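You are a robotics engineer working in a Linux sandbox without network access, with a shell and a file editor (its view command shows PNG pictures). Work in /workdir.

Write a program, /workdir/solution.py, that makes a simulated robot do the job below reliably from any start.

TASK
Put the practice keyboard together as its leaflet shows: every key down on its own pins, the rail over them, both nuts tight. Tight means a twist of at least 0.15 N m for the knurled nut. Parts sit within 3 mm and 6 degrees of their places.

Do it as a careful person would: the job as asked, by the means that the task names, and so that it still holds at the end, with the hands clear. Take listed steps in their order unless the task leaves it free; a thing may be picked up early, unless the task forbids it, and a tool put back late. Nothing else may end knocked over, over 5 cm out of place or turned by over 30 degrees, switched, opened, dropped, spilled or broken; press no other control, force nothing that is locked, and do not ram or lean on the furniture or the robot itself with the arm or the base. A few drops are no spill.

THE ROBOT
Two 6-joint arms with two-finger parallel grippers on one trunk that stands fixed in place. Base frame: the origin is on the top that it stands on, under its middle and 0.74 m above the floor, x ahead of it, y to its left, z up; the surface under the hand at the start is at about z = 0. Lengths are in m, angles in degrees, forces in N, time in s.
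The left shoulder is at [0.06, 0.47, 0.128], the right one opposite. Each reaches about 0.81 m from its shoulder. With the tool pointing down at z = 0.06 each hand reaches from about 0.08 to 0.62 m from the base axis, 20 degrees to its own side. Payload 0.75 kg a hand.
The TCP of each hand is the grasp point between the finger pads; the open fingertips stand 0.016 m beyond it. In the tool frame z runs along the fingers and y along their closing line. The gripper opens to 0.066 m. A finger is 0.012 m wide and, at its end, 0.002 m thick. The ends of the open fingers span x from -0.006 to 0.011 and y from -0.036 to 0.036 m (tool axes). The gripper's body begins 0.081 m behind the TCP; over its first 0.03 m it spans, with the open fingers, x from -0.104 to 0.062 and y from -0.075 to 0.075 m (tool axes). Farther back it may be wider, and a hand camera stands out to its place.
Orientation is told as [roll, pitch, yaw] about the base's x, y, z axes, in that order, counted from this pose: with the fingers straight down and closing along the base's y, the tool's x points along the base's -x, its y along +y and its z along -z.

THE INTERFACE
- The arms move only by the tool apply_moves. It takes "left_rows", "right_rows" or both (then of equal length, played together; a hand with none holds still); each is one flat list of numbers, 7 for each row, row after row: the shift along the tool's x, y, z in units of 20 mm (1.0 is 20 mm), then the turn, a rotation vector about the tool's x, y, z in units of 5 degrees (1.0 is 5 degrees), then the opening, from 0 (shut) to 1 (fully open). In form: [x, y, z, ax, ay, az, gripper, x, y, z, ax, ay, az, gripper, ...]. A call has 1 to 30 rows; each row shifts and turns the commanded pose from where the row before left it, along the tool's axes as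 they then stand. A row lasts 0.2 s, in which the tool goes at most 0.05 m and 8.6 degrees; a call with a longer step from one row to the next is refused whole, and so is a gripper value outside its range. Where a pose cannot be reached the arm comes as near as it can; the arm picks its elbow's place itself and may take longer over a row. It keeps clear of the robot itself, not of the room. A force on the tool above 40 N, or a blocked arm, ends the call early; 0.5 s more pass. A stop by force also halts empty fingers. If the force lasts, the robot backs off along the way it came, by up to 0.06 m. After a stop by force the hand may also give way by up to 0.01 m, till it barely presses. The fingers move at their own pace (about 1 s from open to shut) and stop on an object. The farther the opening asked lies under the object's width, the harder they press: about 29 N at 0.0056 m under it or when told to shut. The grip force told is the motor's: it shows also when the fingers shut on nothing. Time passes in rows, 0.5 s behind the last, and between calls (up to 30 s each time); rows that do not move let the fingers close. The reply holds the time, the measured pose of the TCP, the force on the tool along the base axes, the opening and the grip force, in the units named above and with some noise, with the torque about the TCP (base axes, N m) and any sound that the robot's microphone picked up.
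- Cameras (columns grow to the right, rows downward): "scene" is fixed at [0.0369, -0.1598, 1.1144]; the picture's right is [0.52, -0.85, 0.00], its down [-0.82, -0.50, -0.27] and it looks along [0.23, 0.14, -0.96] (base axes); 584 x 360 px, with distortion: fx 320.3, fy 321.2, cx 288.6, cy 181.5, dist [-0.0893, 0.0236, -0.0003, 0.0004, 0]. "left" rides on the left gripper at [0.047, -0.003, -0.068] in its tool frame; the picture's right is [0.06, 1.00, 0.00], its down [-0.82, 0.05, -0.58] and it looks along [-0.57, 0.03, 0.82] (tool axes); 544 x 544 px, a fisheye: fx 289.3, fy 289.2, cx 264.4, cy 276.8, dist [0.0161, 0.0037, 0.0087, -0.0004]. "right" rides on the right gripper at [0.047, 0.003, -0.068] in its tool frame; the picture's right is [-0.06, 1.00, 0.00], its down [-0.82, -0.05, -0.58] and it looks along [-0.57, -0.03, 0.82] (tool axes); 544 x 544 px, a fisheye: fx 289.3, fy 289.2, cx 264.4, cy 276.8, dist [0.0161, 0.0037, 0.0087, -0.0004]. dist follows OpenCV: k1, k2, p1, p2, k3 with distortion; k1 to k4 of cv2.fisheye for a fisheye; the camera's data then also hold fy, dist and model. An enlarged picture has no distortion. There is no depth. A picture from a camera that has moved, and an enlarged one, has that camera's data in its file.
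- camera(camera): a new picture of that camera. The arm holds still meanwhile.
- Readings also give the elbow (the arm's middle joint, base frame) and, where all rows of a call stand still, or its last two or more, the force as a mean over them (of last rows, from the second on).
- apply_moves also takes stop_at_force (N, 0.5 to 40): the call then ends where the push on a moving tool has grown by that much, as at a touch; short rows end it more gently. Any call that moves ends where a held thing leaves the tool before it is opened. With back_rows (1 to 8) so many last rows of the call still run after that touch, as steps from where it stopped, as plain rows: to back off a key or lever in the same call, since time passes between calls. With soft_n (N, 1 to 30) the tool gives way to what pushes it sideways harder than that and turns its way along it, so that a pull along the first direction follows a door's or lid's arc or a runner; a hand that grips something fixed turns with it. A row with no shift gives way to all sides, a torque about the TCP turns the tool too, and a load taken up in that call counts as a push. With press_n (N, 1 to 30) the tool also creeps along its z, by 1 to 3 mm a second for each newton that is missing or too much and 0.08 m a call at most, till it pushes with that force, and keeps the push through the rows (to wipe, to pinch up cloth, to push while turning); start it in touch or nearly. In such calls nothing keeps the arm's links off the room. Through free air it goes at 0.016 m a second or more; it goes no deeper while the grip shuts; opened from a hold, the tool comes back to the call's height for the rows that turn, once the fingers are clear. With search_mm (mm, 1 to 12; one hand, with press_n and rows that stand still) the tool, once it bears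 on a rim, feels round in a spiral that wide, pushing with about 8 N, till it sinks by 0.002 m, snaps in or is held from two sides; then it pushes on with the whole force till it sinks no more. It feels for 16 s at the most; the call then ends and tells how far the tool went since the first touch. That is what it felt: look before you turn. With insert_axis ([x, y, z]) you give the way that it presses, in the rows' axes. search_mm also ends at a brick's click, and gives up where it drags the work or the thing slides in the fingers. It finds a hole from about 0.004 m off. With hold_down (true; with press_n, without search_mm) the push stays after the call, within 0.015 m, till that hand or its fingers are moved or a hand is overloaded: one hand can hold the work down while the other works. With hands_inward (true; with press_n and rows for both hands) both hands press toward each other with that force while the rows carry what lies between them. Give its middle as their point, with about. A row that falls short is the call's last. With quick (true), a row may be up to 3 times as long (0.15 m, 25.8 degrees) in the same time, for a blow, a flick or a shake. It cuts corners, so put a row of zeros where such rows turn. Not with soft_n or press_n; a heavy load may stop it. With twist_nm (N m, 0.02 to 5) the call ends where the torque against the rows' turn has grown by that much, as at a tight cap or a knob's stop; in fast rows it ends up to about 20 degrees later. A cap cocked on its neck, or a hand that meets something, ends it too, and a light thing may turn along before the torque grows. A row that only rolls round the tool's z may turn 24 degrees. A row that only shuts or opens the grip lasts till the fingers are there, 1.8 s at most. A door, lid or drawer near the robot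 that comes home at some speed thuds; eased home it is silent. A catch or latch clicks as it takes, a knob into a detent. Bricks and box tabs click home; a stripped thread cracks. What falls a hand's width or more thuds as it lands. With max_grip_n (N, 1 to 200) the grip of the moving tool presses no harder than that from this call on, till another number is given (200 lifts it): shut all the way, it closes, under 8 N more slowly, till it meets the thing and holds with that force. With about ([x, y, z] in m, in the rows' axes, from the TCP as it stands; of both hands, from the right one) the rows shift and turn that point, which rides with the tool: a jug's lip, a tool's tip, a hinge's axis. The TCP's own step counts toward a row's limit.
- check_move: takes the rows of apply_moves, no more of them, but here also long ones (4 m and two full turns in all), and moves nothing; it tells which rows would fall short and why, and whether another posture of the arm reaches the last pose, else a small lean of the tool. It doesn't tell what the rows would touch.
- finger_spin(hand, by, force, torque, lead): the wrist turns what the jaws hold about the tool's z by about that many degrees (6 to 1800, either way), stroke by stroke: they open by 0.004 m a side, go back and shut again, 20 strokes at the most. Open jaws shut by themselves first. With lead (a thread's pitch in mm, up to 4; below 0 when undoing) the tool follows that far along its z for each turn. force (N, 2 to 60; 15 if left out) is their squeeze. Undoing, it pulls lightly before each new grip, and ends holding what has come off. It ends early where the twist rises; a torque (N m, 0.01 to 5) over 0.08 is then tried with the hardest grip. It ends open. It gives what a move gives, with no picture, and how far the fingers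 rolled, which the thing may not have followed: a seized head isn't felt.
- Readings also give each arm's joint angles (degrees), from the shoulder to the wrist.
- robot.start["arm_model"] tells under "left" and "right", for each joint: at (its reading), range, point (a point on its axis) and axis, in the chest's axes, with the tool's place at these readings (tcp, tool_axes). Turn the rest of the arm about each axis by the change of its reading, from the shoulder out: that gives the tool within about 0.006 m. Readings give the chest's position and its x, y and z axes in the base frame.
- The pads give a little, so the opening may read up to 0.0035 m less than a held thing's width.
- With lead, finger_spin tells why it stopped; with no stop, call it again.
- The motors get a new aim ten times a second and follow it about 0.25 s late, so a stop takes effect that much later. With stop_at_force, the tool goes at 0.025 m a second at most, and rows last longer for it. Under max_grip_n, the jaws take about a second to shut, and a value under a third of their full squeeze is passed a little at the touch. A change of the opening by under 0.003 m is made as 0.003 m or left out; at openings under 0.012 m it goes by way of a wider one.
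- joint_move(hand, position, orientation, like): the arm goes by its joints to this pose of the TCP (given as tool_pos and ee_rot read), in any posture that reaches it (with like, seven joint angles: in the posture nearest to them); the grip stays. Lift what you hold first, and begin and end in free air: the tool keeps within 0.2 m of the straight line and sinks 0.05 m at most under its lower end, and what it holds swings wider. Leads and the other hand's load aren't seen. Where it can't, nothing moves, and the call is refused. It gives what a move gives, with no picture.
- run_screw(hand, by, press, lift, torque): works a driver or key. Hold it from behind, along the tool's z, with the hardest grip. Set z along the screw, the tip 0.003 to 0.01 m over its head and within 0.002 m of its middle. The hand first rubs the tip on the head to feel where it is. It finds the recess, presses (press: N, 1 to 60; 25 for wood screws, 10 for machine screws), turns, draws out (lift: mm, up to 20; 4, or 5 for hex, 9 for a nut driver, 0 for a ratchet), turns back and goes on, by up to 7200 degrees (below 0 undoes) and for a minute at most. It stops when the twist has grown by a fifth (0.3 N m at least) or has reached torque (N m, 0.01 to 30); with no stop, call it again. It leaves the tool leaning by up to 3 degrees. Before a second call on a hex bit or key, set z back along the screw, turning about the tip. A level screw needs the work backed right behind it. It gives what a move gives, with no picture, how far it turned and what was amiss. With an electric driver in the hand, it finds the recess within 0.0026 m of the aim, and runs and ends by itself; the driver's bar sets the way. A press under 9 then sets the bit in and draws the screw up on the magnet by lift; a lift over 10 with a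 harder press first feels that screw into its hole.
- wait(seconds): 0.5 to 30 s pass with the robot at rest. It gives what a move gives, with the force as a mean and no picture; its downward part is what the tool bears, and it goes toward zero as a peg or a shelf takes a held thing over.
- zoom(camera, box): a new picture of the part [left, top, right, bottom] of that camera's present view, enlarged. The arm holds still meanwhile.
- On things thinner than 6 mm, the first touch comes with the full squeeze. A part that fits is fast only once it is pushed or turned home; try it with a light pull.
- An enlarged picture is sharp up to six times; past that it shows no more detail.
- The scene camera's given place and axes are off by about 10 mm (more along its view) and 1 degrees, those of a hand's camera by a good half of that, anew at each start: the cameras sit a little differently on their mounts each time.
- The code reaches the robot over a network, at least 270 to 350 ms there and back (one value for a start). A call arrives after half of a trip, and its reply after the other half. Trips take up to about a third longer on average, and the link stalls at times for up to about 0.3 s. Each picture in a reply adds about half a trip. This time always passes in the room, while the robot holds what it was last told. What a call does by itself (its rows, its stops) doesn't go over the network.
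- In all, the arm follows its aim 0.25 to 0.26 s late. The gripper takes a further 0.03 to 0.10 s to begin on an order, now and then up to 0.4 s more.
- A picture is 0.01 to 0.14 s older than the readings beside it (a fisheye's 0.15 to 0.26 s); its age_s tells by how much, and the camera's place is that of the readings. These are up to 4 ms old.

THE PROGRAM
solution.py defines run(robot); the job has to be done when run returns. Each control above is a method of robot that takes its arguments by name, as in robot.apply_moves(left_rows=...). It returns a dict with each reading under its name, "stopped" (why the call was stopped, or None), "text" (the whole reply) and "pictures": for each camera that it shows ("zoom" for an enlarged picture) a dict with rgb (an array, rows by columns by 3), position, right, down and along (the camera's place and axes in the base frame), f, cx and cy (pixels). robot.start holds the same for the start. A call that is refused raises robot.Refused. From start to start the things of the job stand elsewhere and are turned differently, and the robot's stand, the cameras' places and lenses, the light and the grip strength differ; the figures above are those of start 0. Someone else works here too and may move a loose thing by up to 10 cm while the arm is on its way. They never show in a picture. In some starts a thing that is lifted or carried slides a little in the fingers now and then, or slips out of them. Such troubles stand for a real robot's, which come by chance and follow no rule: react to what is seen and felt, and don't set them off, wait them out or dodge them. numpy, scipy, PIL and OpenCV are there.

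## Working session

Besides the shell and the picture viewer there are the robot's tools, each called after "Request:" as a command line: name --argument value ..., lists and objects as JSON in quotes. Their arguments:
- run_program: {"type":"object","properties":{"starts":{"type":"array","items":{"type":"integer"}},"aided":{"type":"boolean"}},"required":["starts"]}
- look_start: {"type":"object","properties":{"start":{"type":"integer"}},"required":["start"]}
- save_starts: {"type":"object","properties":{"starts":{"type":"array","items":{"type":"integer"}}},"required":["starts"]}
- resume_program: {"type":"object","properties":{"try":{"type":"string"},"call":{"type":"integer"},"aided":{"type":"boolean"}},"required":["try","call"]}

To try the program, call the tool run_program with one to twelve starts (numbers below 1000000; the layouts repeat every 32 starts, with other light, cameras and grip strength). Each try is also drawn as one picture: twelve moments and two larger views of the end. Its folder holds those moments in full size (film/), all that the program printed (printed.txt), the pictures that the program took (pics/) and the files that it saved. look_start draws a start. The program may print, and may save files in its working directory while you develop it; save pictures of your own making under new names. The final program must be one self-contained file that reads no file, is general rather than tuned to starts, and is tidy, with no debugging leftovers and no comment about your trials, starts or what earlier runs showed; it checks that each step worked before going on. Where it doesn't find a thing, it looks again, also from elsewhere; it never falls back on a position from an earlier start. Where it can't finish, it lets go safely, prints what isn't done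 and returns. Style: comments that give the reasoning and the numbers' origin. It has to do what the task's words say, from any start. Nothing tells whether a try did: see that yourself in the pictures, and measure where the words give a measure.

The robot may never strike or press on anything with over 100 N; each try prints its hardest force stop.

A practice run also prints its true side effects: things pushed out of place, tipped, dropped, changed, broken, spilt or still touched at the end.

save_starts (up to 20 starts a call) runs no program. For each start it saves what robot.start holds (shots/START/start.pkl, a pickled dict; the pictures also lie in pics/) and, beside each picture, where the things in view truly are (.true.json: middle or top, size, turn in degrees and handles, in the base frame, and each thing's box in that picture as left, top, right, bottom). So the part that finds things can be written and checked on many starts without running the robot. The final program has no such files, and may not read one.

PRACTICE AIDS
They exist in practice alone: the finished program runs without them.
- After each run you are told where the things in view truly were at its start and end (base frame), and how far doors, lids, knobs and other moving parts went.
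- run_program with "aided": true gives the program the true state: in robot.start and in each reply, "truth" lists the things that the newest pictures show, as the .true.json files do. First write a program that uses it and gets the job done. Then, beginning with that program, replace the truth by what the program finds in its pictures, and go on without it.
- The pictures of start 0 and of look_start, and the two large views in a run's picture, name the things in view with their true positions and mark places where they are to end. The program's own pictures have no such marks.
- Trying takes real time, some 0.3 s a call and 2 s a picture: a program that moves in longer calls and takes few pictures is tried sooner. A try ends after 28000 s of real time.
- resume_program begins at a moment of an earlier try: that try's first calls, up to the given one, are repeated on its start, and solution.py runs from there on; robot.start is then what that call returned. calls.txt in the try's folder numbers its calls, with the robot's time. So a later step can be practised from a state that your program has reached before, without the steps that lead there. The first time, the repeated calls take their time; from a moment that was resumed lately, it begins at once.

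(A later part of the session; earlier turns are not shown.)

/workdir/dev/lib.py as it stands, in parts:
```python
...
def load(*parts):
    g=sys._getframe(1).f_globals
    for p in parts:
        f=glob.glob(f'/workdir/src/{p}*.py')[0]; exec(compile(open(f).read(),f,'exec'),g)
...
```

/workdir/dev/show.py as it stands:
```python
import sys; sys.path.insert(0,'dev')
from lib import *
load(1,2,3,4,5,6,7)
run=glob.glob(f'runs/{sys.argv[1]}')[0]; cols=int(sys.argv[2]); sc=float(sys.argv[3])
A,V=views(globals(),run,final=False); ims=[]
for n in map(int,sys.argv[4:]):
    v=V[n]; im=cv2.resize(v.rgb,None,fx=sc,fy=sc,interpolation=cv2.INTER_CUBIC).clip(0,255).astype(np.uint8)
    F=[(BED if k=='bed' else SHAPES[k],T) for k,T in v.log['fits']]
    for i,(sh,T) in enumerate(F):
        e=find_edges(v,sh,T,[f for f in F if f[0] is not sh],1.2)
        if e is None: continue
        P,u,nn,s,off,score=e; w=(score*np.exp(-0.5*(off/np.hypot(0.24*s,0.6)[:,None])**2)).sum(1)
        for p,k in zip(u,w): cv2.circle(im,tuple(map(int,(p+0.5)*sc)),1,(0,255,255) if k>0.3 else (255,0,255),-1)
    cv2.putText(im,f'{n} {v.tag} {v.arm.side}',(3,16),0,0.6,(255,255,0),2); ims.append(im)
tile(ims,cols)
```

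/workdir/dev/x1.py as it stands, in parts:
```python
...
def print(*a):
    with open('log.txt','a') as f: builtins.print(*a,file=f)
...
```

Request:
run_program --starts '[0,1,3,5,6,7,9,12]' --aided true

```text
start 0: the program ran to its end; ended at 535 s after 250 calls; force stops 0; side effects: none; picture: runs/014_start0/film.png
truly, at the start (base frame, m): key bed middle [0.305, -0.025, 0.038], turned -99.0 degrees; red dot key middle [0.324, -0.293, 0.009], turned 94.0 degrees; sharp key middle [0.318, 0.201, 0.014], turned -89.0 degrees; orange dot key middle [0.32, 0.385, 0.009], turned -90.0 degrees; sharp key middle [0.268, -0.243, 0.014], turned -87.0 degrees; yellow dot key middle [0.308, 0.327, 0.009], turned -101.0 degrees; green dot key middle [0.299, -0.454, 0.009], turned -93.0 degrees; sharp key middle [0.354, -0.505, 0.014], turned 100.0 degrees; teal dot key middle [0.333, 0.15, 0.009], turned -87.0 degrees; sharp key middle [0.4, 0.46, 0.014], turned -106.0 degrees; blue dot key middle [0.32, -0.193, 0.009], turned -90.0 degrees; sharp key middle [0.354, -0.339, 0.014], turned -87.0 degrees; purple dot key middle [0.28, -0.387, 0.009], turned -84.0 degrees; pink dot key middle [0.292, 0.255, 0.009], turned -82.0 degrees; key stop rail middle [0.475, 0.265, 0.006], turned -90.0 degrees; knurled nut middle [0.571, -0.351, 0.007], turned 68.0 degrees
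truly, at the end (base frame, m): key bed middle [0.305, -0.025, 0.038], turned -99.0 degrees; red dot key middle [0.321, 0.056, 0.033], turned -98.0 degrees; sharp key middle [0.345, 0.043, 0.038], turned -99.0 degrees; orange dot key middle [0.318, 0.033, 0.033], turned -99.0 degrees; sharp key middle [0.268, -0.243, 0.014], turned -87.0 degrees; yellow dot key middle [0.314, 0.009, 0.033], turned -99.0 degrees; green dot key middle [0.31, -0.014, 0.033], turned -99.0 degrees; sharp key middle [0.354, -0.505, 0.014], turned 100.0 degrees; teal dot key middle [0.333, 0.15, 0.009], turned -87.0 degrees; sharp key middle [0.342, 0.015, 0.038], turned -98.0 degrees; blue dot key middle [0.32, -0.193, 0.009], turned -90.0 degrees; sharp key middle [0.354, -0.339, 0.014], turned -87.0 degrees; purple dot key middle [0.28, -0.387, 0.009], turned -84.0 degrees; pink dot key middle [0.292, 0.255, 0.009], turned -82.0 degrees; key stop rail middle [0.475, 0.265, 0.006], turned -90.0 degrees; knurled nut middle [0.571, -0.351, 0.007], turned 68.0 degrees

start 1: the program ran to its end; ended at 55 s after 28 calls; force stops 0; side effects: none; picture: runs/014_start1/film.png
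truly, at the start (base frame, m): key bed middle [0.243, -0.01, 0.038], turned -179.0 degrees; red dot key middle [0.301, -0.297, 0.009], turned -86.0 degrees; sharp key middle [0.304, 0.205, 0.014], turned -84.0 degrees; orange dot key middle [0.284, 0.391, 0.009], turned -85.0 degrees; sharp key middle [0.35, -0.217, 0.014], turned -87.0 degrees; yellow dot key middle [0.3, 0.473, 0.009], turned 85.0 degrees; green dot key middle [0.299, -0.456, 0.009], turned -91.0 degrees; sharp key middle [0.441, -0.514, 0.014], turned 94.0 degrees; teal dot key middle [0.32, 0.143, 0.009], turned -90.0 degrees; sharp key middle [0.346, 0.325, 0.014], turned -72.0 degrees; blue dot key middle [0.304, -0.167, 0.009], turned -94.0 degrees; sharp key middle [0.469, -0.255, 0.014], turned 1.0 degrees; purple dot key middle [0.411, -0.395, 0.009], turned -91.0 degrees; pink dot key middle [0.241, 0.26, 0.009], turned -86.0 degrees; key stop rail middle [0.453, 0.303, 0.006], turned -89.0 degrees; knurled nut middle [0.468, -0.041, 0.007], turned -78.0 degrees
truly, at the end (base frame, m): key bed middle [0.243, -0.01, 0.038], turned -179.0 degrees; red dot key middle [0.301, -0.297, 0.009], turned -86.0 degrees; sharp key middle [0.304, 0.205, 0.014], turned -84.0 degrees; orange dot key middle [0.284, 0.391, 0.009], turned -85.0 degrees; sharp key middle [0.35, -0.217, 0.014], turned -87.0 degrees; yellow dot key middle [0.3, 0.473, 0.009], turned 85.0 degrees; green dot key middle [0.299, -0.456, 0.009], turned -91.0 degrees; sharp key middle [0.441, -0.514, 0.014], turned 94.0 degrees; teal dot key middle [0.32, 0.143, 0.009], turned -90.0 degrees; sharp key middle [0.346, 0.325, 0.014], turned -72.0 degrees; blue dot key middle [0.304, -0.167, 0.009], turned -94.0 degrees; sharp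 key middle [0.469, -0.255, 0.014], turned 1.0 degrees; purple dot key middle [0.411, -0.395, 0.009], turned -91.0 degrees; pink dot key middle [0.241, 0.26, 0.009], turned -86.0 degrees; key stop rail middle [0.453, 0.303, 0.006], turned -89.0 degrees; knurled nut middle [0.468, -0.041, 0.007], turned -78.0 degrees
~~~~~^^^^^^^
  File "solution.py", line 1034, in setup
    for q in bed_viewpoints(a,bed,feet,9):
             ~~~~~~~~~~~~~~^^^^^^^^^^^^^^
  File "solution.py", line 677, in bed_viewpoints
    seen = inv(arm.true_camera(q, arm.errors)) @ bed
               ~~~~~~~~~~~~~~~^^^^^^^^^^^^^^^
  File "solution.py", line 392, in true_camera
    return self.true_tool(q, errors) @ MOUNT[self.side] @ nudge(errors[6:12])
           ~~~~~~~~~~~~~~^^^^^^^^^^^
  File "solution.py", line 389, in true_tool
    return shift(*errors[12:]) @ forward(self.side, q + errors[:6])
                                                    ~~^~~~~~~~~~~~
TypeError: unsupported operand type(s) for +: 'NoneType' and 'float'

start 3: the program ran to its end; ended at 68 s after 33 calls; force stops 0; side effects: none; picture: runs/014_start3/film.png
truly, at the start (base frame, m): key bed middle [0.325, -0.03, 0.038], turned -91.0 degrees; red dot key middle [0.303, -0.285, 0.009], turned -86.0 degrees; sharp key middle [0.345, 0.192, 0.014], turned -90.0 degrees; orange dot key middle [0.313, 0.428, 0.009], turned -79.0 degrees; sharp key middle [0.345, -0.242, 0.014], turned -90.0 degrees; yellow dot key middle [0.286, 0.287, 0.009], turned -90.0 degrees; green dot key middle [0.335, -0.44, 0.009], turned -85.0 degrees; sharp key middle [0.36, -0.489, 0.014], turned -91.0 degrees; teal dot key middle [0.341, 0.15, 0.009], turned -94.0 degrees; sharp key middle [0.311, 0.346, 0.014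], turned -84.0 degrees; blue dot key middle [0.328, -0.189, 0.009], turned -88.0 degrees; sharp key middle [0.378, -0.34, 0.014], turned 86.0 degrees; purple dot key middle [0.308, -0.383, 0.009], turned -93.0 degrees; pink dot key middle [0.321, 0.231, 0.009], turned -92.0 degrees; key stop rail middle [0.502, 0.352, 0.006], turned -80.0 degrees; knurled nut middle [0.59, -0.284, 0.007], turned 59.0 degrees
truly, at the end (base frame, m): key bed middle [0.325, -0.03, 0.038], turned -91.0 degrees; red dot key middle [0.303, -0.285, 0.009], turned -86.0 degrees; sharp key middle [0.345, 0.192, 0.014], turned -90.0 degrees; orange dot key middle [0.313, 0.428, 0.009], turned -79.0 degrees; sharp key middle [0.345, -0.242, 0.014], turned -90.0 degrees; yellow dot key middle [0.286, 0.287, 0.009], turned -90.0 degrees; green dot key middle [0.335, -0.44, 0.009], turned -85.0 degrees; sharp key middle [0.36, -0.489, 0.014], turned -91.0 degrees; teal dot key middle [0.341, 0.15, 0.009], turned -94.0 degrees; sharp key middle [0.311, 0.346, 0.014], turned -84.0 degrees; blue dot key middle [0.328, -0.189, 0.009], turned -88.0 degrees; sharp key middle [0.378, -0.34, 0.014], turned 86.0 degrees; purple dot key middle [0.308, -0.383, 0.009], turned -93.0 degrees; pink dot key middle [0.321, 0.231, 0.009], turned -92.0 degrees; key stop rail middle [0.502, 0.352, 0.006], turned -80.0 degrees; knurled nut middle [0.59, -0.284, 0.007], turned 59.0 degrees
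,errors=self.errors.copy())); v.n=len(LOG)-1; v.log=LOG[-1]; v.log['fits']=[]; return v
  File "solution.py", line 484, in view
    view = View(picture, self.true_camera(q, self.errors), self.true_tool(q, self.errors), self.width)
                         ~~~~~~~~~~~~~~~~^^^^^^^^^^^^^^^^
  File "solution.py", line 392, in true_camera
    return self.true_tool(q, errors) @ MOUNT[self.side] @ nudge(errors[6:12])
           ~~~~~~~~~~~~~~^^^^^^^^^^^
  File "solution.py", line 389, in true_tool
    return shift(*errors[12:]) @ forward(self.side, q + errors[:6])
                                                    ~~^~~~~~~~~~~~
TypeError: unsupported operand type(s) for +: 'NoneType' and 'float'

start 5: the program ran to its end; ended at 550 s after 241 calls; force stops 0; side effects: none; picture: runs/014_start5/film.png
truly, at the start (base frame, m): key bed middle [0.287, -0.08, 0.038], turned 5.0 degrees; red dot key middle [0.252, -0.349, 0.009], turned -92.0 degrees; sharp key middle [0.281, 0.156, 0.014], turned -75.0 degrees; orange dot key middle [0.27, 0.335, 0.009], turned -90.0 degrees; sharp key middle [0.211, -0.283, 0.014], turned -88.0 degrees; yellow dot key middle [0.314, 0.403, 0.009], turned 105.0 degrees; green dot key middle [0.272, -0.441, 0.009], turned -98.0 degrees; sharp key middle [0.284, -0.525, 0.014], turned -101.0 degrees; teal dot key middle [0.223, 0.095, 0.009], turned -94.0 degrees; sharp key middle [0.259, 0.288, 0.014], turned -91.0 degrees; blue dot key middle [0.292, -0.241, 0.009], turned -89.0 degrees; sharp key middle [0.29, -0.393, 0.014], turned -91.0 degrees; purple dot key middle [0.518, -0.429, 0.009], turned 163.0 degrees; pink dot key middle [0.274, 0.232, 0.009], turned -78.0 degrees; key stop rail middle [0.42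, 0.224, 0.006], turned -92.0 degrees; knurled nut middle [0.421, -0.361, 0.007], turned -121.0 degrees
truly, at the end (base frame, m): key bed middle [0.287, -0.08, 0.038], turned 5.0 degrees; red dot key middle [0.205, -0.085, 0.033], turned 5.0 degrees; sharp key middle [0.281, 0.156, 0.014], turned -75.0 degrees; orange dot key middle [0.228, -0.083, 0.033], turned 5.0 degrees; sharp key middle [0.212, -0.059, 0.038], turned 6.0 degrees; yellow dot key middle [0.251, -0.08, 0.033], turned 6.0 degrees; green dot key middle [0.275, -0.078, 0.033], turned 6.0 degrees; sharp key middle [0.239, -0.057, 0.038], turned 6.0 degrees; teal dot key middle [0.223, 0.095, 0.009], turned -94.0 degrees; sharp key middle [0.259, 0.288, 0.014], turned -91.0 degrees; blue dot key middle [0.292, -0.241, 0.009], turned -89.0 degrees; sharp key middle [0.29, -0.393, 0.014], turned -91.0 degrees; purple dot key middle [0.518, -0.429, 0.009], turned 163.0 degrees; pink dot key middle [0.274, 0.232, 0.009], turned -78.0 degrees; key stop rail middle [0.42, 0.224, 0.006], turned -92.0 degrees; knurled nut middle [0.439, -0.439, 0.007], turned -26.0 degrees

start 6: the program ran to its end; ended at 711 s after 134 calls; force stops 0; side effects: none; picture: runs/014_start6/film.png
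truly, at the start (base frame, m): key bed middle [0.302, -0.147, 0.038], turned -86.0 degrees; red dot key middle [0.272, -0.398, 0.009], turned -93.0 degrees; sharp key middle [0.266, 0.109, 0.014], turned -91.0 degrees; orange dot key middle [0.148, 0.296, 0.009], turned -50.0 degrees; sharp key middle [0.327, -0.358, 0.014], turned -90.0 degrees; yellow dot key middle [0.311, 0.19, 0.009], turned -92.0 degrees; green dot key middle [0.32, -0.54, 0.009], turned -90.0 degrees; sharp key middle [0.326, -0.595, 0.014], turned -86.0 degrees; teal dot key middle [0.31, 0.046, 0.009], turned 91.0 degrees; sharp key middle [0.373, 0.281, 0.014], turned -71.0 degrees; blue dot key middle [0.277, -0.304, 0.009], turned -89.0 degrees; sharp key middle [0.318, -0.437, 0.014], turned -89.0 degrees; purple dot key middle [0.291, -0.494, 0.009], turned -89.0 degrees; pink dot key middle [0.308, 0.147, 0.009], turned -90.0 degrees; key stop rail middle [0.557, 0.262, 0.006], turned -80.0 degrees; knurled nut middle [0.465, -0.178, 0.007], turned -65.0 degrees
truly, at the end (base frame, m): key bed middle [0.293, -0.158, 0.038], turned -84.0 degrees; red dot key middle [0.272, -0.398, 0.009], turned -93.0 degrees; sharp key middle [0.266, 0.109, 0.014], turned -91.0 degrees; orange dot key middle [0.148, 0.296, 0.009], turned -50.0 degrees; sharp key middle [0.327, -0.358, 0.014], turned -90.0 degrees; yellow dot key middle [0.311, 0.19, 0.009], turned -92.0 degrees; green dot key middle [0.32, -0.54, 0.009], turned -90.0 degrees; sharp key middle [0.326, -0.595, 0.014], turned -86.0 degrees; teal dot key middle [0.31, 0.046, 0.009], turned 91.0 degrees; sharp key middle [0.373, 0.281, 0.014], turned -71.0 degrees; blue dot key middle [0.277, -0.304, 0.009], turned -89.0 degrees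; sharp key middle [0.318, -0.437, 0.014], turned -89.0 degrees; purple dot key middle [0.291, -0.494, 0.009], turned -89.0 degrees; pink dot key middle [0.308, 0.147, 0.009], turned -90.0 degrees; key stop rail middle [0.119, -0.038, 0.006], turned -110.0 degrees; knurled nut middle [0.312, -0.047, 0.068], turned 24.0 degrees
Traceback (most recent call last):
  File "solution.py", line 1072, in run
    try: main(robot)
         ~~~~^^^^^^^
  File "solution.py", line 1084, in main
    try: job.install(kind,seats); break
         ~~~~~~~~~~~^^^^^^^^^^^^
  File "solution.py", line 987, in install
    (_, arm, grasp, seat, lay_by), part = min(((self.next_move(part, seats), part) for part in choices),
                                          ~~~^^^^^^^^^^^^^^^^^^^^^^^^^^^^^^^^^^^^^^^^^^^^^^^^^^^^^^^^^^^
ValueError: min() iterable argument is empty

start 7: the program ran to its end; ended at 631 s after 189 calls; force stops 0; side effects: none; picture: runs/014_start7/film.png
truly, at the start (base frame, m): key bed middle [0.326, -0.105, 0.038], turned 1.0 degrees; red dot key middle [0.325, -0.394, 0.009], turned -85.0 degrees; sharp key middle [0.316, 0.096, 0.014], turned -92.0 degrees; orange dot key middle [0.319, 0.285, 0.009], turned -90.0 degrees; sharp key middle [0.358, -0.331, 0.014], turned -87.0 degrees; yellow dot key middle [0.278, 0.348, 0.009], turned -78.0 degrees; green dot key middle [0.365, -0.535, 0.009], turned -93.0 degrees; sharp key middle [0.394, -0.592, 0.014], turned -84.0 degrees; teal dot key middle [0.214, 0.185, 0.009], turned -86.0 degrees; sharp key middle [0.329, 0.239, 0.014], turned -91.0 degrees; blue dot key middle [0.376, -0.277, 0.009], turned -96.0 degrees; sharp key middle [0.348, -0.436, 0.014], turned -90.0 degrees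; purple dot key middle [0.299, -0.481, 0.009], turned -85.0 degrees; pink dot key middle [0.319, 0.132, 0.009], turned -90.0 degrees; key stop rail middle [0.513, 0.253, 0.006], turned 110.0 degrees; knurled nut middle [0.493, -0.472, 0.007], turned 11.0 degrees
truly, at the end (base frame, m): key bed middle [0.325, -0.105, 0.038], turned 1.0 degrees; red dot key middle [0.325, -0.394, 0.009], turned -85.0 degrees; sharp key middle [0.316, 0.096, 0.014], turned -92.0 degrees; orange dot key middle [0.319, 0.285, 0.009], turned -90.0 degrees; sharp key middle [0.358, -0.331, 0.014], turned -87.0 degrees; yellow dot key middle [0.278, 0.348, 0.009], turned -78.0 degrees; green dot key middle [0.365, -0.535, 0.009], turned -93.0 degrees; sharp key middle [0.394, -0.592, 0.014], turned -84.0 degrees; teal dot key middle [0.214, 0.185, 0.009], turned -86.0 degrees; sharp key middle [0.329, 0.239, 0.014], turned -91.0 degrees; blue dot key middle [0.376, -0.277, 0.009], turned -96.0 degrees; sharp key middle [0.348, -0.436, 0.014], turned -90.0 degrees; purple dot key middle [0.299, -0.481, 0.009], turned -85.0 degrees; pink dot key middle [0.319, 0.132, 0.009], turned -90.0 degrees; key stop rail middle [0.339, -0.074, 0.07], turned 1.0 degrees; knurled nut middle [0.216, -0.077, 0.068], turned -86.0 degrees
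Traceback (most recent call last):
  File "solution.py", line 1072, in run
    try: main(robot)
         ~~~~^^^^^^^
  File "solution.py", line 1084, in main
    try: job.install(kind,seats); break
         ~~~~~~~~~~~^^^^^^^^^^^^
  File "solution.py", line 987, in install
    (_, arm, grasp, seat, lay_by), part = min(((self.next_move(part, seats), part) for part in choices),
                                          ~~~^^^^^^^^^^^^^^^^^^^^^^^^^^^^^^^^^^^^^^^^^^^^^^^^^^^^^^^^^^^
ValueError: min() iterable argument is empty

start 9: the program ran to its end; ended at 412 s after 162 calls; force stops 0; side effects: none; picture: runs/014_start9/film.png
truly, at the start (base frame, m): key bed middle [0.309, -0.037, 0.038], turned -90.0 degrees; red dot key middle [0.382, -0.285, 0.009], turned -88.0 degrees; sharp key middle [0.307, 0.477, 0.014], turned 82.0 degrees; orange dot key middle [0.32, 0.385, 0.009], turned -90.0 degrees; sharp key middle [0.336, -0.246, 0.014], turned -88.0 degrees; yellow dot key middle [0.27, 0.299, 0.009], turned -90.0 degrees; green dot key middle [0.284, -0.437, 0.009], turned -89.0 degrees; sharp key middle [0.386, -0.492, 0.014], turned -85.0 degrees; teal dot key middle [0.271, 0.154, 0.009], turned -71.0 degrees; sharp key middle [0.345, 0.338, 0.014], turned -90.0 degrees; blue dot key middle [0.32, -0.204, 0.009], turned -90.0 degrees; sharp key middle [0.377, -0.328, 0.014], turned -93.0 degrees; purple dot key middle [0.276, -0.378, 0.009], turned -94.0 degrees; pink dot key middle [0.303, 0.251, 0.009], turned -89.0 degrees; key stop rail middle [0.478, 0.258, 0.006], turned -88.0 degrees; knurled nut middle [0.525, -0.336, 0.007], turned -10.0 degrees
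truly, at the end (base frame, m): key bed middle [0.309, -0.037, 0.038], turned -90.0 degrees; red dot key middle [0.382, -0.285, 0.009], turned -88.0 degrees; sharp key middle [0.307, 0.477, 0.014], turned 82.0 degrees; orange dot key middle [0.32, 0.385, 0.009], turned -90.0 degrees; sharp key middle [0.336, -0.246, 0.014], turned -88.0 degrees; yellow dot key middle [0.27, 0.299, 0.009], turned -90.0 degrees; green dot key middle [0.284, -0.437, 0.009], turned -89.0 degrees; sharp key middle [0.386, -0.492, 0.014], turned -85.0 degrees; teal dot key middle [0.271, 0.154, 0.009], turned -71.0 degrees; sharp key middle [0.345, 0.338, 0.014], turned -90.0 degrees; blue dot key middle [0.32, -0.204, 0.009], turned -90.0 degrees; sharp key middle [0.377, -0.328, 0.014], turned -93.0 degrees; purple dot key middle [0.276, -0.378, 0.009], turned -94.0 degrees; pink dot key middle [0.303, 0.251, 0.009], turned -89.0 degrees; key stop rail middle [0.339, -0.038, 0.055], turned -90.0 degrees; knurled nut middle [0.34, 0.071, 0.074], turned 53.0 degrees
Traceback (most recent call last):
  File "solution.py", line 1072, in run
    try: main(robot)
         ~~~~^^^^^^^
  File "solution.py", line 1084, in main
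    try: job.install(kind,seats); break
         ~~~~~~~~~~~^^^^^^^^^^^^
  File "solution.py", line 987, in install
    (_, arm, grasp, seat, lay_by), part = min(((self.next_move(part, seats), part) for part in choices),
                                          ~~~^^^^^^^^^^^^^^^^^^^^^^^^^^^^^^^^^^^^^^^^^^^^^^^^^^^^^^^^^^^
ValueError: min() iterable argument is empty

start 12: the program ran to its end; ended at 496 s after 174 calls; force stops 0; side effects: none; picture: runs/014_start12/film.png
truly, at the start (base frame, m): key bed middle [0.32, -0.12, 0.038], turned -83.0 degrees; red dot key middle [0.328, -0.391, 0.009], turned -94.0 degrees; sharp key middle [0.327, 0.089, 0.014], turned -90.0 degrees; orange dot key middle [0.328, 0.285, 0.009], turned -87.0 degrees; sharp key middle [0.345, -0.342, 0.014], turned -90.0 degrees; yellow dot key middle [0.322, 0.186, 0.009], turned -83.0 degrees; green dot key middle [0.262, -0.539, 0.009], turned -79.0 degrees; sharp key middle [0.352, -0.603, 0.014], turned -95.0 degrees; teal dot key middle [0.321, 0.053, 0.009], turned -91.0 degrees; sharp key middle [0.345, 0.238, 0.014], turned -90.0 degrees; blue dot key middle [0.25, -0.301, 0.009], turned -87.0 degrees; sharp key middle [0.345, -0.436, 0.014], turned -90.0 degrees; purple dot key middle [0.327, -0.476, 0.009], turned -89.0 degrees; pink dot key middle [0.32, 0.126, 0.009], turned -91.0 degrees; key stop rail middle [0.465, 0.182, 0.006], turned -92.0 degrees; knurled nut middle [0.435, -0.294, 0.007], turned 43.0 degrees
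truly, at the end (base frame, m): key bed middle [0.319, -0.121, 0.038], turned -82.0 degrees; red dot key middle [0.328, -0.391, 0.009], turned -94.0 degrees; sharp key middle [0.327, 0.089, 0.014], turned -90.0 degrees; orange dot key middle [0.328, 0.285, 0.009], turned -87.0 degrees; sharp key middle [0.345, -0.342, 0.014], turned -90.0 degrees; yellow dot key middle [0.322, 0.186, 0.009], turned -83.0 degrees; green dot key middle [0.262, -0.539, 0.009], turned -79.0 degrees; sharp key middle [0.352, -0.603, 0.014], turned -95.0 degrees; teal dot key middle [0.321, 0.053, 0.009], turned -91.0 degrees; sharp key middle [0.345, 0.238, 0.014], turned -90.0 degrees; blue dot key middle [0.25, -0.301, 0.009], turned -87.0 degrees; sharp key middle [0.345, -0.436, 0.014], turned -90.0 degrees; purple dot key middle [0.327, -0.476, 0.009], turned -89.0 degrees; pink dot key middle [0.32, 0.126, 0.009], turned -91.0 degrees; key stop rail middle [0.386, -0.115, 0.019], turned -80.0 degrees; knurled nut middle [0.334, -0.01, 0.073], turned -24.0 degrees
Traceback (most recent call last):
  File "solution.py", line 1072, in run
    try: main(robot)
         ~~~~^^^^^^^
  File "solution.py", line 1084, in main
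    try: job.install(kind,seats); break
         ~~~~~~~~~~~^^^^^^^^^^^^
  File "solution.py", line 987, in install
    (_, arm, grasp, seat, lay_by), part = min(((self.next_move(part, seats), part) for part in choices),
                                          ~~~^^^^^^^^^^^^^^^^^^^^^^^^^^^^^^^^^^^^^^^^^^^^^^^^^^^^^^^^^^^
ValueError: min() iterable argument is empty
```

```bash
cd /workdir; awk 'NR%5==0' /tmp/load.txt | tr '\n' ';'; echo; for s in 0 1 3 5 6 7 9 12; do echo $s $(stat -c %y runs/014_start$s/solution.py runs/014_start$s/log.pkl | cut -c12-19); done; grep -hE "^[a-z]+ (l|r)|settled|off|RETRY|SEATED" runs/014_start{0,5}/log.txt | awk '/off/{n++; if(n%3!=0) next} {print}' | cut -c1-70 | head -64
```

```text
20:48:12 0.08 1050 17;20:50:42 0.23 1284 13;20:53:12 0.56 1109 13;20:55:42 0.07 1134 13;20:58:12 0.04 1019 12;21:00:42 0.04 894 10;21:03:12 0.01 623 5;
0 20:46:53 21:01:14
1 20:46:55 20:48:45
3 20:46:55 20:49:05
5 20:47:54 21:02:11
6 20:47:52 21:04:30
7 20:47:54 21:03:43
9 20:46:55 20:57:47
12 20:47:57 21:00:31
red right -18/90/0/0 (array([139.63,  57.01]), -15) t 113.8
red left -18/90/0/0 goal t 182.3
  settled [ 0.04 -0.89 28.82 -0.12  0.16 -0.05]
  off [-0.32  0.46 12.45 -0.07  0.06  0.44] [-0.2, 1.4, 2.7]
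  SEATED 40 0.99 [-1.77  0.38 -1.74 -0.45 -0.32  0.09]
orange left -18/90/0/0 goal t 289.7
  settled [-0.4   0.45 28.69 -0.1   0.32 -0.05]
  off [ 0.36 -0.8  10.81 -0.12 -0.11 -0.04] [-0.2, -1.3, 0.8]
  SEATED 47 0.99 [-0.71  0.17 -0.82 -0.51 -0.11  0.26]
yellow left -18/90/0/0 goal t 341.1
  settled [-0.39 -0.35 24.79 -0.17  0.34 -0.28]
  off [ 0.39  0.62  9.49 -0.31  0.26 -0.21] [1.0, -1.2, 2.5]
  SEATED 54 1.00 [ 0.21 -0.34 -0.6  -0.28 -0.1   0.23]
green right -18/90/0/0 goal t 232.9
  settled [ 0.14  0.15 25.83 -0.11 -0.21 -0.1 ]
  off [ 0.59 -0.02  9.05  0.33  0.21  0.08] [0.0, 1.9, 2.6]
  SEATED 61 0.99 [ 0.14 -0.59 -1.05 -0.54  0.08 -0.32]
sharp left -20/90/0/0 goal t 390.6
  settled [ 0.84 -0.13 29.33 -0.2  -0.02  0.41]
  off [ 0.04  1.26 11.81  0.33  0.15  0.15] [-0.5, -1.8, 2.4]
  SEATED 68 0.69 [ 0.02 -0.21  0.62 -0.63 -0.71 -0.5 ]
sharp left -20/90/0/0 goal t 481.0
  settled [-0.75  0.65 25.74 -0.13  0.28  0.03]
  off [ 0.04  0.66 10.25 -0.03  0.09 -0.13] [0.0, -1.2, 1.7]
  SEATED 75 0.73 [ 0.19  0.73 -0.2  -0.16 -0.83  0.26]
red right -18/90/0/0 goal t 125.5
red right -18/90/0/0 goal t 203.0
  settled [ 0.08  0.54 29.58  0.18 -0.03  0.17]
  off [ 0.09 -0.22  9.65 -0.01 -0.16  0.55] [0.6, 0.7, 1.3]
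  SEATED 39 0.98 [ 0.22  0.09 -1.78 -0.28  0.08 -0.07]
orange left -18/90/20/0 goal t 190.0
  settled [-0.36  0.41 27.71  0.06 -0.07 -0.  ]
  off [-0.41 -0.85 11.62 -0.26  0.05  0.18] [0.2, 0.3, 2.3]
  SEATED 46 0.99 [-0.06 -1.1  -0.54  0.1  -0.03  0.14]
yellow left -18/90/20/0 goal t 297.2
  settled [-0.06 -0.29 29.71  0.06 -0.07  0.21]
  off [-0.13 -0.38 12.2  -0.24  0.04  0.39] [1.0, -0.8, 2.9]
  SEATED 53 1.00 [-0.24 -0.09 -1.48 -0.2  -0.09  0.51]
green right -18/90/0/0 goal t 251.8
  settled [ 0.08 -0.2  29.82  0.26 -0.13 -0.16]
  off [-0.09 -0.28  8.59  0.13 -0.15  0.1 ] [-1.1, -1.1, 1.0]
  SEATED 60 0.78 [ 0.07 -0.12 -1.74  0.33 -0.33 -0.03]
sharp right -20/90/0/0 goal t 433.3
  settled [-0.49  0.72 28.58 -0.22 -0.17  0.06]
  off [ 0.73  0.83 11.14  0.17 -0.18  0.18] [0.4, 0.3, 1.5]
  SEATED 67 0.70 [ 0.3  -0.13  0.55 -0.99  0.32  0.04]
sharp right -20/90/0/0 goal t 483.7
  settled [-0.15  0.18 29.56  0.11 -0.14 -0.26]
  off [ 0.73  0.16 10.14 -0.07 -0.66  0.28] [0.1, -0.2, 0.9]
  SEATED 74 0.62 [ 0.03 -0.61  0.79 -1.09 -0.02  0.25]
```

```bash
cd /workdir; sed -n '5,200p' runs/014_start9/log.txt | cut -c1-420 | grep -vE "^(left|right)_(joint|elbow|ee|tool)|^chest|^left_|^  bed" | head -90
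```

```text
['red', 'sharp', 'orange', 'sharp', 'yellow', 'green', 'sharp', 'teal', 'sharp', 'blue', 'sharp', 'purple', 'pink', 'rail', 'nut']
rail left 0/90/-10/-12 (array([ 116.64, -102.12]), -162) t 186.3
  sight 30 0.65 [-3.67  2.84 -1.03 -0.03 -0.01  0.73]
  sight 31 0.62 [ 0.17  0.7  -0.33 -0.05  0.01  0.01]
  down [-0.72 -1.03  1.77 -0.36  0.15  0.28]
  width 22.4 22
  held 32 0.66 [-0.67  0.37 -1.1   0.72 -0.37 -1.08]
  vs grasp [-0.25  1.43 -2.92  1.08 -0.52 -1.36]
  held 33 0.21 [-0.05 -0.21  0.23  0.12  0.04 -0.1 ]
rail right 0/90/0/0 goal t 121.0
  sight 34 0.84 [-0.72 -2.34 -1.54  0.2  -0.01  0.03]
  sight 35 0.00 [ 0.23 -0.52 -0.13 -0.01  0.   -0.11]
TROUBLE not where it was
rail right 0/90/0/0 goal t 246.7
  sight 37 0.89 [-5.91 -0.57 -2.04  0.24 -0.02  0.36]
  sight 38 0.53 [-0.05  0.    0.66  0.03 -0.01  0.04]
  down [-0.91  0.72  0.4   0.12  0.34 -0.19]
  width 20.9 22
  held 39 0.44 [ 0.19 -3.66  0.02 -1.18  0.03 -0.2 ]
  vs grasp [ 0.21 -4.38 -0.37 -1.3  -0.31 -0.01]
  held 40 0.85 [0.07 2.76 0.4  0.89 0.   0.16]
  off [-27.54   2.88  58.1    0.97  -0.01   0.62] [-3.7, -6.4, -1.4]
  held 41 0.79 [ 0.09  1.51 -0.33  0.12  0.01  0.05]
  off [ 1.16  1.42 34.27  0.07 -0.05  0.26] [0.7, 2.0, 2.0]
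  settled [-0.84  0.29 30.47 -0.23  0.22  0.22]
  held 42 0.78 [ 0.04  1.05 -0.17  0.09  0.02 -0.01]
  off [-0.79  1.   13.82  0.03  0.17  0.17] [-0.9, -1.0, 1.3]
  SEATED 43 0.63 [-1.03 -0.46 -0.15  0.73  0.03  0.01]
nut right 0/30/0/0 (array([111.8 , -61.41]), 0) t 295.1
  sight 44 0.79 [ 3.06  1.48 -2.48 -0.04  0.15  0.01]
  sight 45 0.77 [0.38 0.13 0.18 0.   0.02 0.  ]
  down [-1.13  0.77 -0.3   0.23 -0.01 -0.13]
  width 22.0 25
  held 46 0.51 [ 1.23  0.41  1.22 -0.05  0.17  0.  ]
  vs grasp [ 1.75  0.72  1.53 -0.27  0.18  0.13]
  held 47 0.65 [ 0.04 -0.15  0.04  0.01 -0.05 -0.  ]
nut left 0/30/0/0 goal t 232.4
  sight 48 0.84 [-0.88 -1.48 -0.49 -0.01  0.02  0.  ]
  sight 49 0.66 [ 0.32  0.21 -0.07  0.02  0.    0.  ]
  down [ 0.65 -0.39  0.69  0.01  0.06  0.39]
  width 22.0 25
  held 50 0.51 [ 0.21 -0.11  0.4   0.32  0.    0.  ]
  vs grasp [-0.1  -0.29 -0.28  0.31 -0.06 -0.39]
  held 51 0.58 [-0.14 -0.12  0.39 -0.02 -0.16 -0.  ]
  off [  2.64 -30.57  48.62  -0.58  -0.32   0.06] [1.6, -2.7, -2.6]
  held 52 0.70 [-0.    0.    0.08  0.04 -0.15 -0.  ]
  off [ 1.22 -0.72 22.96  0.31 -0.21 -0.19] [0.9, -1.9, 2.4]
  settled [ 0.69 -0.52 21.47 -0.11 -0.02  0.08]
  held 53 0.69 [-0.12 -0.03  0.14 -0.07 -0.05 -0.  ]
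  off [ 2.28 -0.01 11.98 -0.18 -0.01  0.08] [0.4, -2.2, 2.1]
  spin 360 [-55.11  28.89  75.13  -0.28  76.28 152.05] t: 407.5
right_force: [0.1, 0.4, 0.1]
right_ft_torque: [-0.02, -0.01, -0.02]
right_opening: 0.0353
right_grasp_force: 0.1
fingers rolled: 223.0
strokes: 5
stopped: the arm has no room for the strokes [([0.34, 0.071, 0.074], 0, 53.0)]
  anchored [-0.03 -0.31  0.02  0.05 -0.03 -0.04]
```

```bash
cd /workdir; for s in 6 7 12; do echo == $s; sed -n '6,200p' runs/014_start$s/log.txt | cut -c1-130 | grep -vE "^(left|right)_(joint|elbow|ee|tool|opening|grasp|force|ft)|^chest|^  bed|^strokes|^  down" | awk '/^nut/{f=1} f&&/sight|held|width|vs gr/{next} {print}'; done
```

```text
== 6
rail left 0/90/0/0 (array([117.33, -39.21]), -20) t 188.8
  sight 30 0.73 [ 4.02 -3.68  1.03  0.11  0.01 -0.3 ]
  sight 31 0.75 [ 0.12  0.72 -0.58  0.01 -0.    0.01]
  width 20.8 22
  held 32 0.88 [-0.11  0.16  0.55 -0.06 -0.01 -0.18]
  vs grasp [-0.11  1.83 -1.39  0.29 -0.16  0.23]
  held 33 0.84 [ 0.02 -0.19 -2.2  -0.61 -0.02 -0.3 ]
rail right 0/90/0/0 goal t 127.3
  sight 34 0.33 [-0.68 -6.97  5.01 -0.2   0.01 -0.15]
TROUBLE not where it was
rail right 0/90/0/0 goal t 241.9
  sight 36 0.31 [-1.2  -5.08  1.52 -0.18 -0.02 -0.57]
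TROUBLE not where it was
nut right 0/-150/0/0 goal t 247.6
TROUBLE not where it was
nut right 0/-120/0/0 goal t 261.7
  off [  1.65 -25.44  43.49   0.26  -0.25   0.05] [5.0, 9.8, -0.2]
  off [ 0.7  -0.99 23.    0.12 -0.04  0.41] [0.1, 1.7, 2.6]
  settled [-0.39  0.24 22.31  0.07  0.09 -0.13]
  off [ 0.43  0.11 12.78  0.01  0.27  0.1 ] [0.9, 1.3, 2.4]
  spin 360 [ 58.83  32.94  67.93   0.75  78.57 139.28] t: 337.2
left_mean force: [0.03, -0.24, -0.08]
right_mean force: [0.43, 0.86, 0.96]
fingers rolled: 360.0
  spin 720 [ 59.01  33.22  68.5    0.45  78.32 147.72] t: 404.9
left_mean force: [-0.27, 0.25, 0.11]
right_mean force: [2.23, 3.61, -0.02]
fingers rolled: 643.0
  spin 1800 [ 59.4   33.44  67.3    0.53  80.1  145.91] t: 474.4
left_mean force: [0.03, -0.04, -0.17]
right_mean force: [-3.95, -6.68, -2.18]
fingers rolled: 491.0
  spin 1800 [ 59.55  33.43  67.38   0.56  80.8  153.77] t: 546.5
left_mean force: [-0.12, 0.01, 0.06]
right_mean force: [-2.87, -5.06, -1.45]
fingers rolled: 363.0
  spin 1800 [ 59.1   33.97  68.43   1.79  79.21 152.05] t: 627.2
left_mean force: [0.05, 0.19, 0.07]
right_mean force: [-0.04, 0.56, -0.02]
fingers rolled: 287.0
  spin 1800 [ 59.4   34.83  66.55   2.1   79.19 175.21] t: 707.0
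left_mean force: [0.0, 0.24, -0.09]
right_mean force: [0.84, 1.49, 1.55]
fingers rolled: 315.0
stopped: the grip shut on nothing [([0.312, -0.047, 0.068], 0, 24.0)]
  anchored [ 0.02 -0.27 -0.01  0.02 -0.02  0.02]
== 7
rail left 0/90/0/0 (array([143.44, -20.02]), -3) t 191.6
  sight 30 0.59 [-1.79  5.77 -5.02  0.14 -0.02 -0.4 ]
  sight 31 0.61 [0.27 1.77 0.68 0.07 0.   0.03]
  width 21.0 22
  held 32 0.69 [-0.31  2.43  1.37 -0.6  -0.01  0.25]
  vs grasp [-0.3   1.64 -0.66 -0.96 -0.1  -0.02]
  held 33 0.88 [ 0.34 -1.82  0.45  0.54 -0.02 -0.14]
rail right 0/90/0/0 goal t 128.4
  sight 34 0.54 [-0.21 -2.23 -6.65  0.18  0.03 -0.06]
  sight 35 0.64 [ 0.03  0.03  2.04  0.01 -0.01  0.02]
  width 21.0 22
  held 36 0.88 [ 0.05 -0.35  2.11 -0.19 -0.02  0.13]
  vs grasp [ 0.06 -0.05  2.39 -0.01  0.33 -0.19]
  held 37 0.88 [ 0.13  3.43 -0.87 -0.41  0.03  0.07]
  off [-25.37   3.43  61.75  -0.65   0.06  -0.  ] [-3.7, -5.0, -1.4]
  held 38 0.89 [ 0.08  1.67 -0.37 -0.09  0.01  0.  ]
  off [ 0.17  1.09 35.95 -0.54 -0.06 -0.38] [0.8, 0.4, 3.0]
  settled [ 0.06 -0.78 32.76  0.02  0.14  0.08]
  held 39 0.84 [-0.    1.37 -0.08 -0.08  0.01  0.07]
  off [ 1.26 -0.21 23.46 -0.66 -0.53  0.17] [-0.7, 0.4, 16.7]
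  RETRY
  held 40 0.84 [ 0.   -0.05  0.03 -0.   -0.01  0.  ]
  off [ 1.27 -0.41 37.27 -0.28 -0.31 -0.01] [0.1, 0.4, -3.5]
  settled [ 1.33 -0.36 36.71 -0.21 -0.27  0.05]
  held 41 0.83 [ 0.02  0.95  0.17 -0.04  0.01  0.04]
  off [ 1.64 -0.16 23.25 -0.69 -0.66 -0.03] [-2.4, -1.6, 18.6]
  RETRY
  held 42 0.82 [-0.21  0.75  0.99 -0.76 -0.03 -0.13]
  off [-1.17  0.46 27.44 -0.55  0.64 -0.33] [1.0, 0.5, 1.5]
  settled [ 0.06 -0.71 31.94  0.28 -0.06 -0.24]
  held 43 0.84 [ 0.19 -0.23 -1.96 -6.86  0.02 -0.22]
  off [ 0.2  -2.01 12.16 -6.92 -0.03 -0.2 ] [1.5, 0.4, 4.0]
  RETRY
  held 44 0.84 [-0.13  0.76  0.52 -0.54 -0.02 -0.11]
  off [-0.91 -0.11 30.67 -0.58  0.08 -0.06] [-5.3, -6.2, -1.7]
  settled [-0.63  0.5  31.66  0.3   0.02 -0.11]
  held 45 0.82 [ 0.07 -0.77 -0.91 -6.07 -0.1  -0.47]
  off [ 0.76 -1.45 14.75 -6.05  0.03 -0.53] [-0.2, 0.1, 3.0]
  RETRY
  held 46 0.85 [ 0.02  0.39 -0.07 -0.2  -0.01  0.03]
  off [-1.35 -0.02 32.96 -0.32  0.12  0.14] [-4.9, -6.2, -1.9]
  settled [-1.16 -1.17 33.27 -0.    0.24 -0.14]
  held 47 0.83 [ 0.04 -2.78 -0.7  -5.08 -0.17 -0.26]
  off [-0.17 -4.07 16.64 -5.52 -0.34 -0.9 ] [0.7, -0.2, 2.8]
  RETRY
  SEATED 48 0.35 [ 0.4   0.98  2.47 -1.65  0.05 -0.02]
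nut right 0/0/0/0 goal t 354.4
TROUBLE not where it was
nut right 0/60/0/0 goal t 375.7
  off [  1.44 -24.85  41.81  -0.36  -0.23  -0.51] [-2.2, -5.3, -0.9]
  off [-0.23 -0.31 18.35 -0.34  0.19 -0.23] [0.8, 2.1, 2.6]
  settled [ 1.35 -1.01 20.91 -0.1  -0.27  0.03]
  off [ 1.56 -0.43 11.84 -0.01 -0.06 -0.14] [1.1, 0.5, 3.1]
  spin 360 [ 70.02  16.75  95.24  -3.43  66.54 124.6 ] t: 455.1
left_mean force: [-0.16, 0.09, -0.01]
right_mean force: [-0.04, -0.76, -0.1]
fingers rolled: 360.0
  spin 720 [ 70.05  16.83  95.48  -3.34  66.22 123.21] t: 505.2
left_mean force: [0.04, -0.15, -0.15]
right_mean force: [-1.13, -2.8, -0.3]
fingers rolled: 720.0
  spin 1800 [ 70.07  16.87  96.16  -3.51  65.54 151.77] t: 569.3
left_mean force: [-0.08, -0.11, -0.09]
right_mean force: [-0.47, -0.88, -0.9]
fingers rolled: 750.0
  spin 1800 [70.54 17.22 95.39 -4.42 66.29  3.83] t: 626.9
left_mean force: [0.1, -0.17, 0.13]
right_mean force: [-0.29, -0.22, 0.44]
fingers rolled: 411.0
stopped: the twist at the wrist rose to the torque asked for [([0.216, -0.077, 0.068], 0, -86.0)]
  anchored [ 0.01 -0.18 -0.1  -0.01 -0.01  0.02]
== 12
rail left 0/90/0/0 (array([139.63,  57.01]), -15) t 183.9
  sight 30 0.63 [ 1.78 -1.56  1.33  0.11  0.01  0.4 ]
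  sight 31 0.67 [ 0.03  0.87 -0.86 -0.04 -0.    0.03]
  width 20.7 22
  held 32 0.88 [-0.57  1.18 -0.22 -0.14 -0.03  0.01]
  vs grasp [-0.58  1.55 -4.04  0.04  0.34  0.07]
  held 33 0.88 [-0.02  0.52 -0.02 -0.12 -0.   -0.01]
rail right 0/90/0/0 goal t 123.6
  sight 34 0.51 [-1.19 -4.93 -2.3  -0.19  0.02 -0.09]
  sight 35 0.52 [ 0.09  0.65 -0.68 -0.05  0.   -0.01]
  width 20.7 22
  held 36 0.89 [-0.58  3.42 -0.38  0.57 -0.01 -0.  ]
  vs grasp [-0.57  3.05 -1.94  0.3   0.33 -0.14]
  held 37 0.85 [ 0.08  0.39 -0.35  0.08  0.    0.01]
  off [-23.61  -1.74  53.02  -0.12   0.21  -0.52] [5.7, 7.0, -0.4]
  held 38 0.86 [ 0.01  0.77  0.01 -0.21 -0.01 -0.04]
  off [-0.4   0.35 37.07  0.06 -0.2   0.1 ] [0.8, -0.3, 1.2]
  settled [ 0.52 -0.48 34.4   0.05 -0.13 -0.09]
  held 39 0.80 [ 0.18  0.2  -0.67 -0.55  0.03 -0.14]
  off [ 1.47  0.1  24.84  0.1  -0.56 -0.14] [-4.0, -3.5, 17.9]
  RETRY
  held 40 0.86 [-0.08  0.18  0.44 -0.26  0.01 -0.07]
  off [-0.21 -0.56 31.31 -0.33 -0.19 -0.21] [0.9, 1.3, 2.3]
  settled [ 0.97  0.28 32.12  0.01 -0.02 -0.08]
  held 41 0.83 [ 0.08  0.07 -0.41 -0.55  0.02  0.  ]
  off [ 0.98  0.2  24.84  0.07 -0.56 -0.09] [-2.9, -3.0, 18.6]
  RETRY
  held 42 0.86 [-0.07  0.09  0.47 -0.27  0.01 -0.06]
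  off [-1.23  0.12 29.66 -0.43  0.4  -0.14] [-0.8, -0.3, 1.9]
  settled [ 1.18 -0.47 33.38 -0.17 -0.01  0.04]
  held 43 0.84 [ 0.05 -0.4  -0.33 -0.09  0.01  0.06]
  off [ 1.89 -0.37 24.95  0.16 -0.35  0.07] [-2.6, -2.1, 17.4]
  RETRY
  held 44 0.86 [-0.09  0.1   0.62 -0.42 -0.01 -0.08]
  off [ 0.23 -0.65 31.24 -0.83  0.28 -0.02] [1.2, 0.0, 2.0]
  settled [-0.06 -0.41 33.93  0.36 -0.02  0.28]
  held 45 0.83 [ 0.08 -0.63 -0.48 -0.23  0.02  0.1 ]
  off [ 2.11  0.45 25.03  0.18 -0.52 -0.01] [-3.1, -3.4, 19.1]
  RETRY
  held 46 0.87 [-0.05  0.29  0.42 -0.31  0.01 -0.08]
  off [-0.25  0.96 29.87 -0.51  0.19 -0.11] [0.5, 0.7, 3.0]
  settled [ 0.12 -1.04 33.03 -0.18 -0.01 -0.09]
  held 47 0.80 [ 0.06 -0.38 -0.36 -0.18  0.    0.03]
  off [ 1.87 -0.07 25.07  0.19 -0.56 -0.1 ] [-1.9, -2.7, 18.7]
  RETRY
  SEATED 48 0.02 [-0.77 -0.09 -0.1   0.09 -0.05 -0.44]
nut right 0/60/0/0 goal t 342.9
  off [ -1.73 -25.67  44.13  -1.15   0.76   0.07] [-5.0, -7.4, -1.8]
  off [-1.13  2.23 19.08 -0.44 -0.02 -0.17] [0.8, 0.3, 2.2]
  settled [-0.59  0.22 22.51  0.03  0.12  0.01]
  off [ 0.17  0.54 12.11 -0.15  0.14 -0.06] [1.3, 2.0, 10.2]
  spin 360 [ 57.29  41.59  55.42   4.86  84.3  148.29] t: 451.9
left_mean force: [0.09, 0.09, 0.06]
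right_mean force: [3.42, 5.22, 0.17]
fingers rolled: 283.0
  spin 720 [ 57.1   41.46  56.87   5.68  83.09 164.54] t: 491.3
fingers rolled: 3.0
stopped: the arm has no room for the strokes [([0.336, -0.01, 0.073], 0, -25.0)]
  anchored [ 0.03 -0.29 -0.29 -0.05 -0.03 -0.17]
```

```bash
cd /workdir; cat > /tmp/a.py <<'E'
import pickle,sys
for s in (6,7,9,12):
    L=pickle.load(open(f'runs/014_start{s}/log.pkl','rb')); print(s,end=': ')
    for n,l in enumerate(L):
        if l['tag']=='nut':
            for k in l['truth']:
                if 'knurled' in k['name'] and k['centre'][2]>0.06: print(n,[round(c*1000) for c in k['centre']],k['tilt'],k['yaw'],end=' | ')
    print()
print([k for k in L[-1]['truth'] if 'knurled' in k['name'] or 'rail' in k['name']])
E
python3 /tmp/a.py; python3 dev/show.py 014_start7 3 1.15 38 39 43 54 55 57
```

```text
6: 44 [300, -41, 110] 0 -95.0 | 45 [324, -38, 90] 0 -94.0 | 46 [325, -38, 79] 0 -95.0 | 47 [324, -37, 74] 0 -90.0 | 48 [323, -38, 72] 0 -13.0 | 49 [320, -37, 71] 0 -138.0 | 50 [317, -38, 70] 0 -133.0 | 51 [317, -38, 69] 0 -43.0 | 52 [312, -47, 68] 0 24.0 | 53 [312, -47, 68] 0 24.0 | 
7: 55 [219, -101, 109] 1 -8.0 | 56 [216, -77, 85] 1 -8.0 | 57 [218, -77, 79] 1 -8.0 | 58 [216, -79, 73] 0 -18.0 | 59 [216, -79, 71] 0 -24.0 | 60 [216, -80, 69] 0 -60.0 | 61 [216, -77, 68] 0 -86.0 | 62 [216, -77, 68] 0 -86.0 | 
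9: 51 [309, 69, 116] 1 -84.0 | 52 [339, 71, 90] 0 -84.0 | 53 [340, 71, 79] 0 -83.0 | 54 [340, 71, 74] 0 53.0 | 55 [340, 71, 74] 0 53.0 | 
12: 52 [310, -10, 115] 9 -93.0 | 53 [338, -8, 90] 7 -93.0 | 54 [336, -9, 82] 7 -92.0 | 55 [336, -10, 73] 0 -23.0 | 56 [336, -10, 73] 0 -25.0 | 57 [334, -10, 73] 0 -24.0 | 
[{'name': 'key stop rail', 'centre': [0.386, -0.115, 0.019], 'size': [0.24, 0.022, 0.012], 'yaw': -80.0, 'tilt': 180, 'foot_top_z': [0.013, 0.025]}, {'name': 'knurled nut', 'centre': [0.334, -0.01, 0.073], 'size': [0.025, 0.025, 0.014], 'yaw': -24.0, 'tilt': 0, 'foot_top_z': [0.066, 0.08]}]
```

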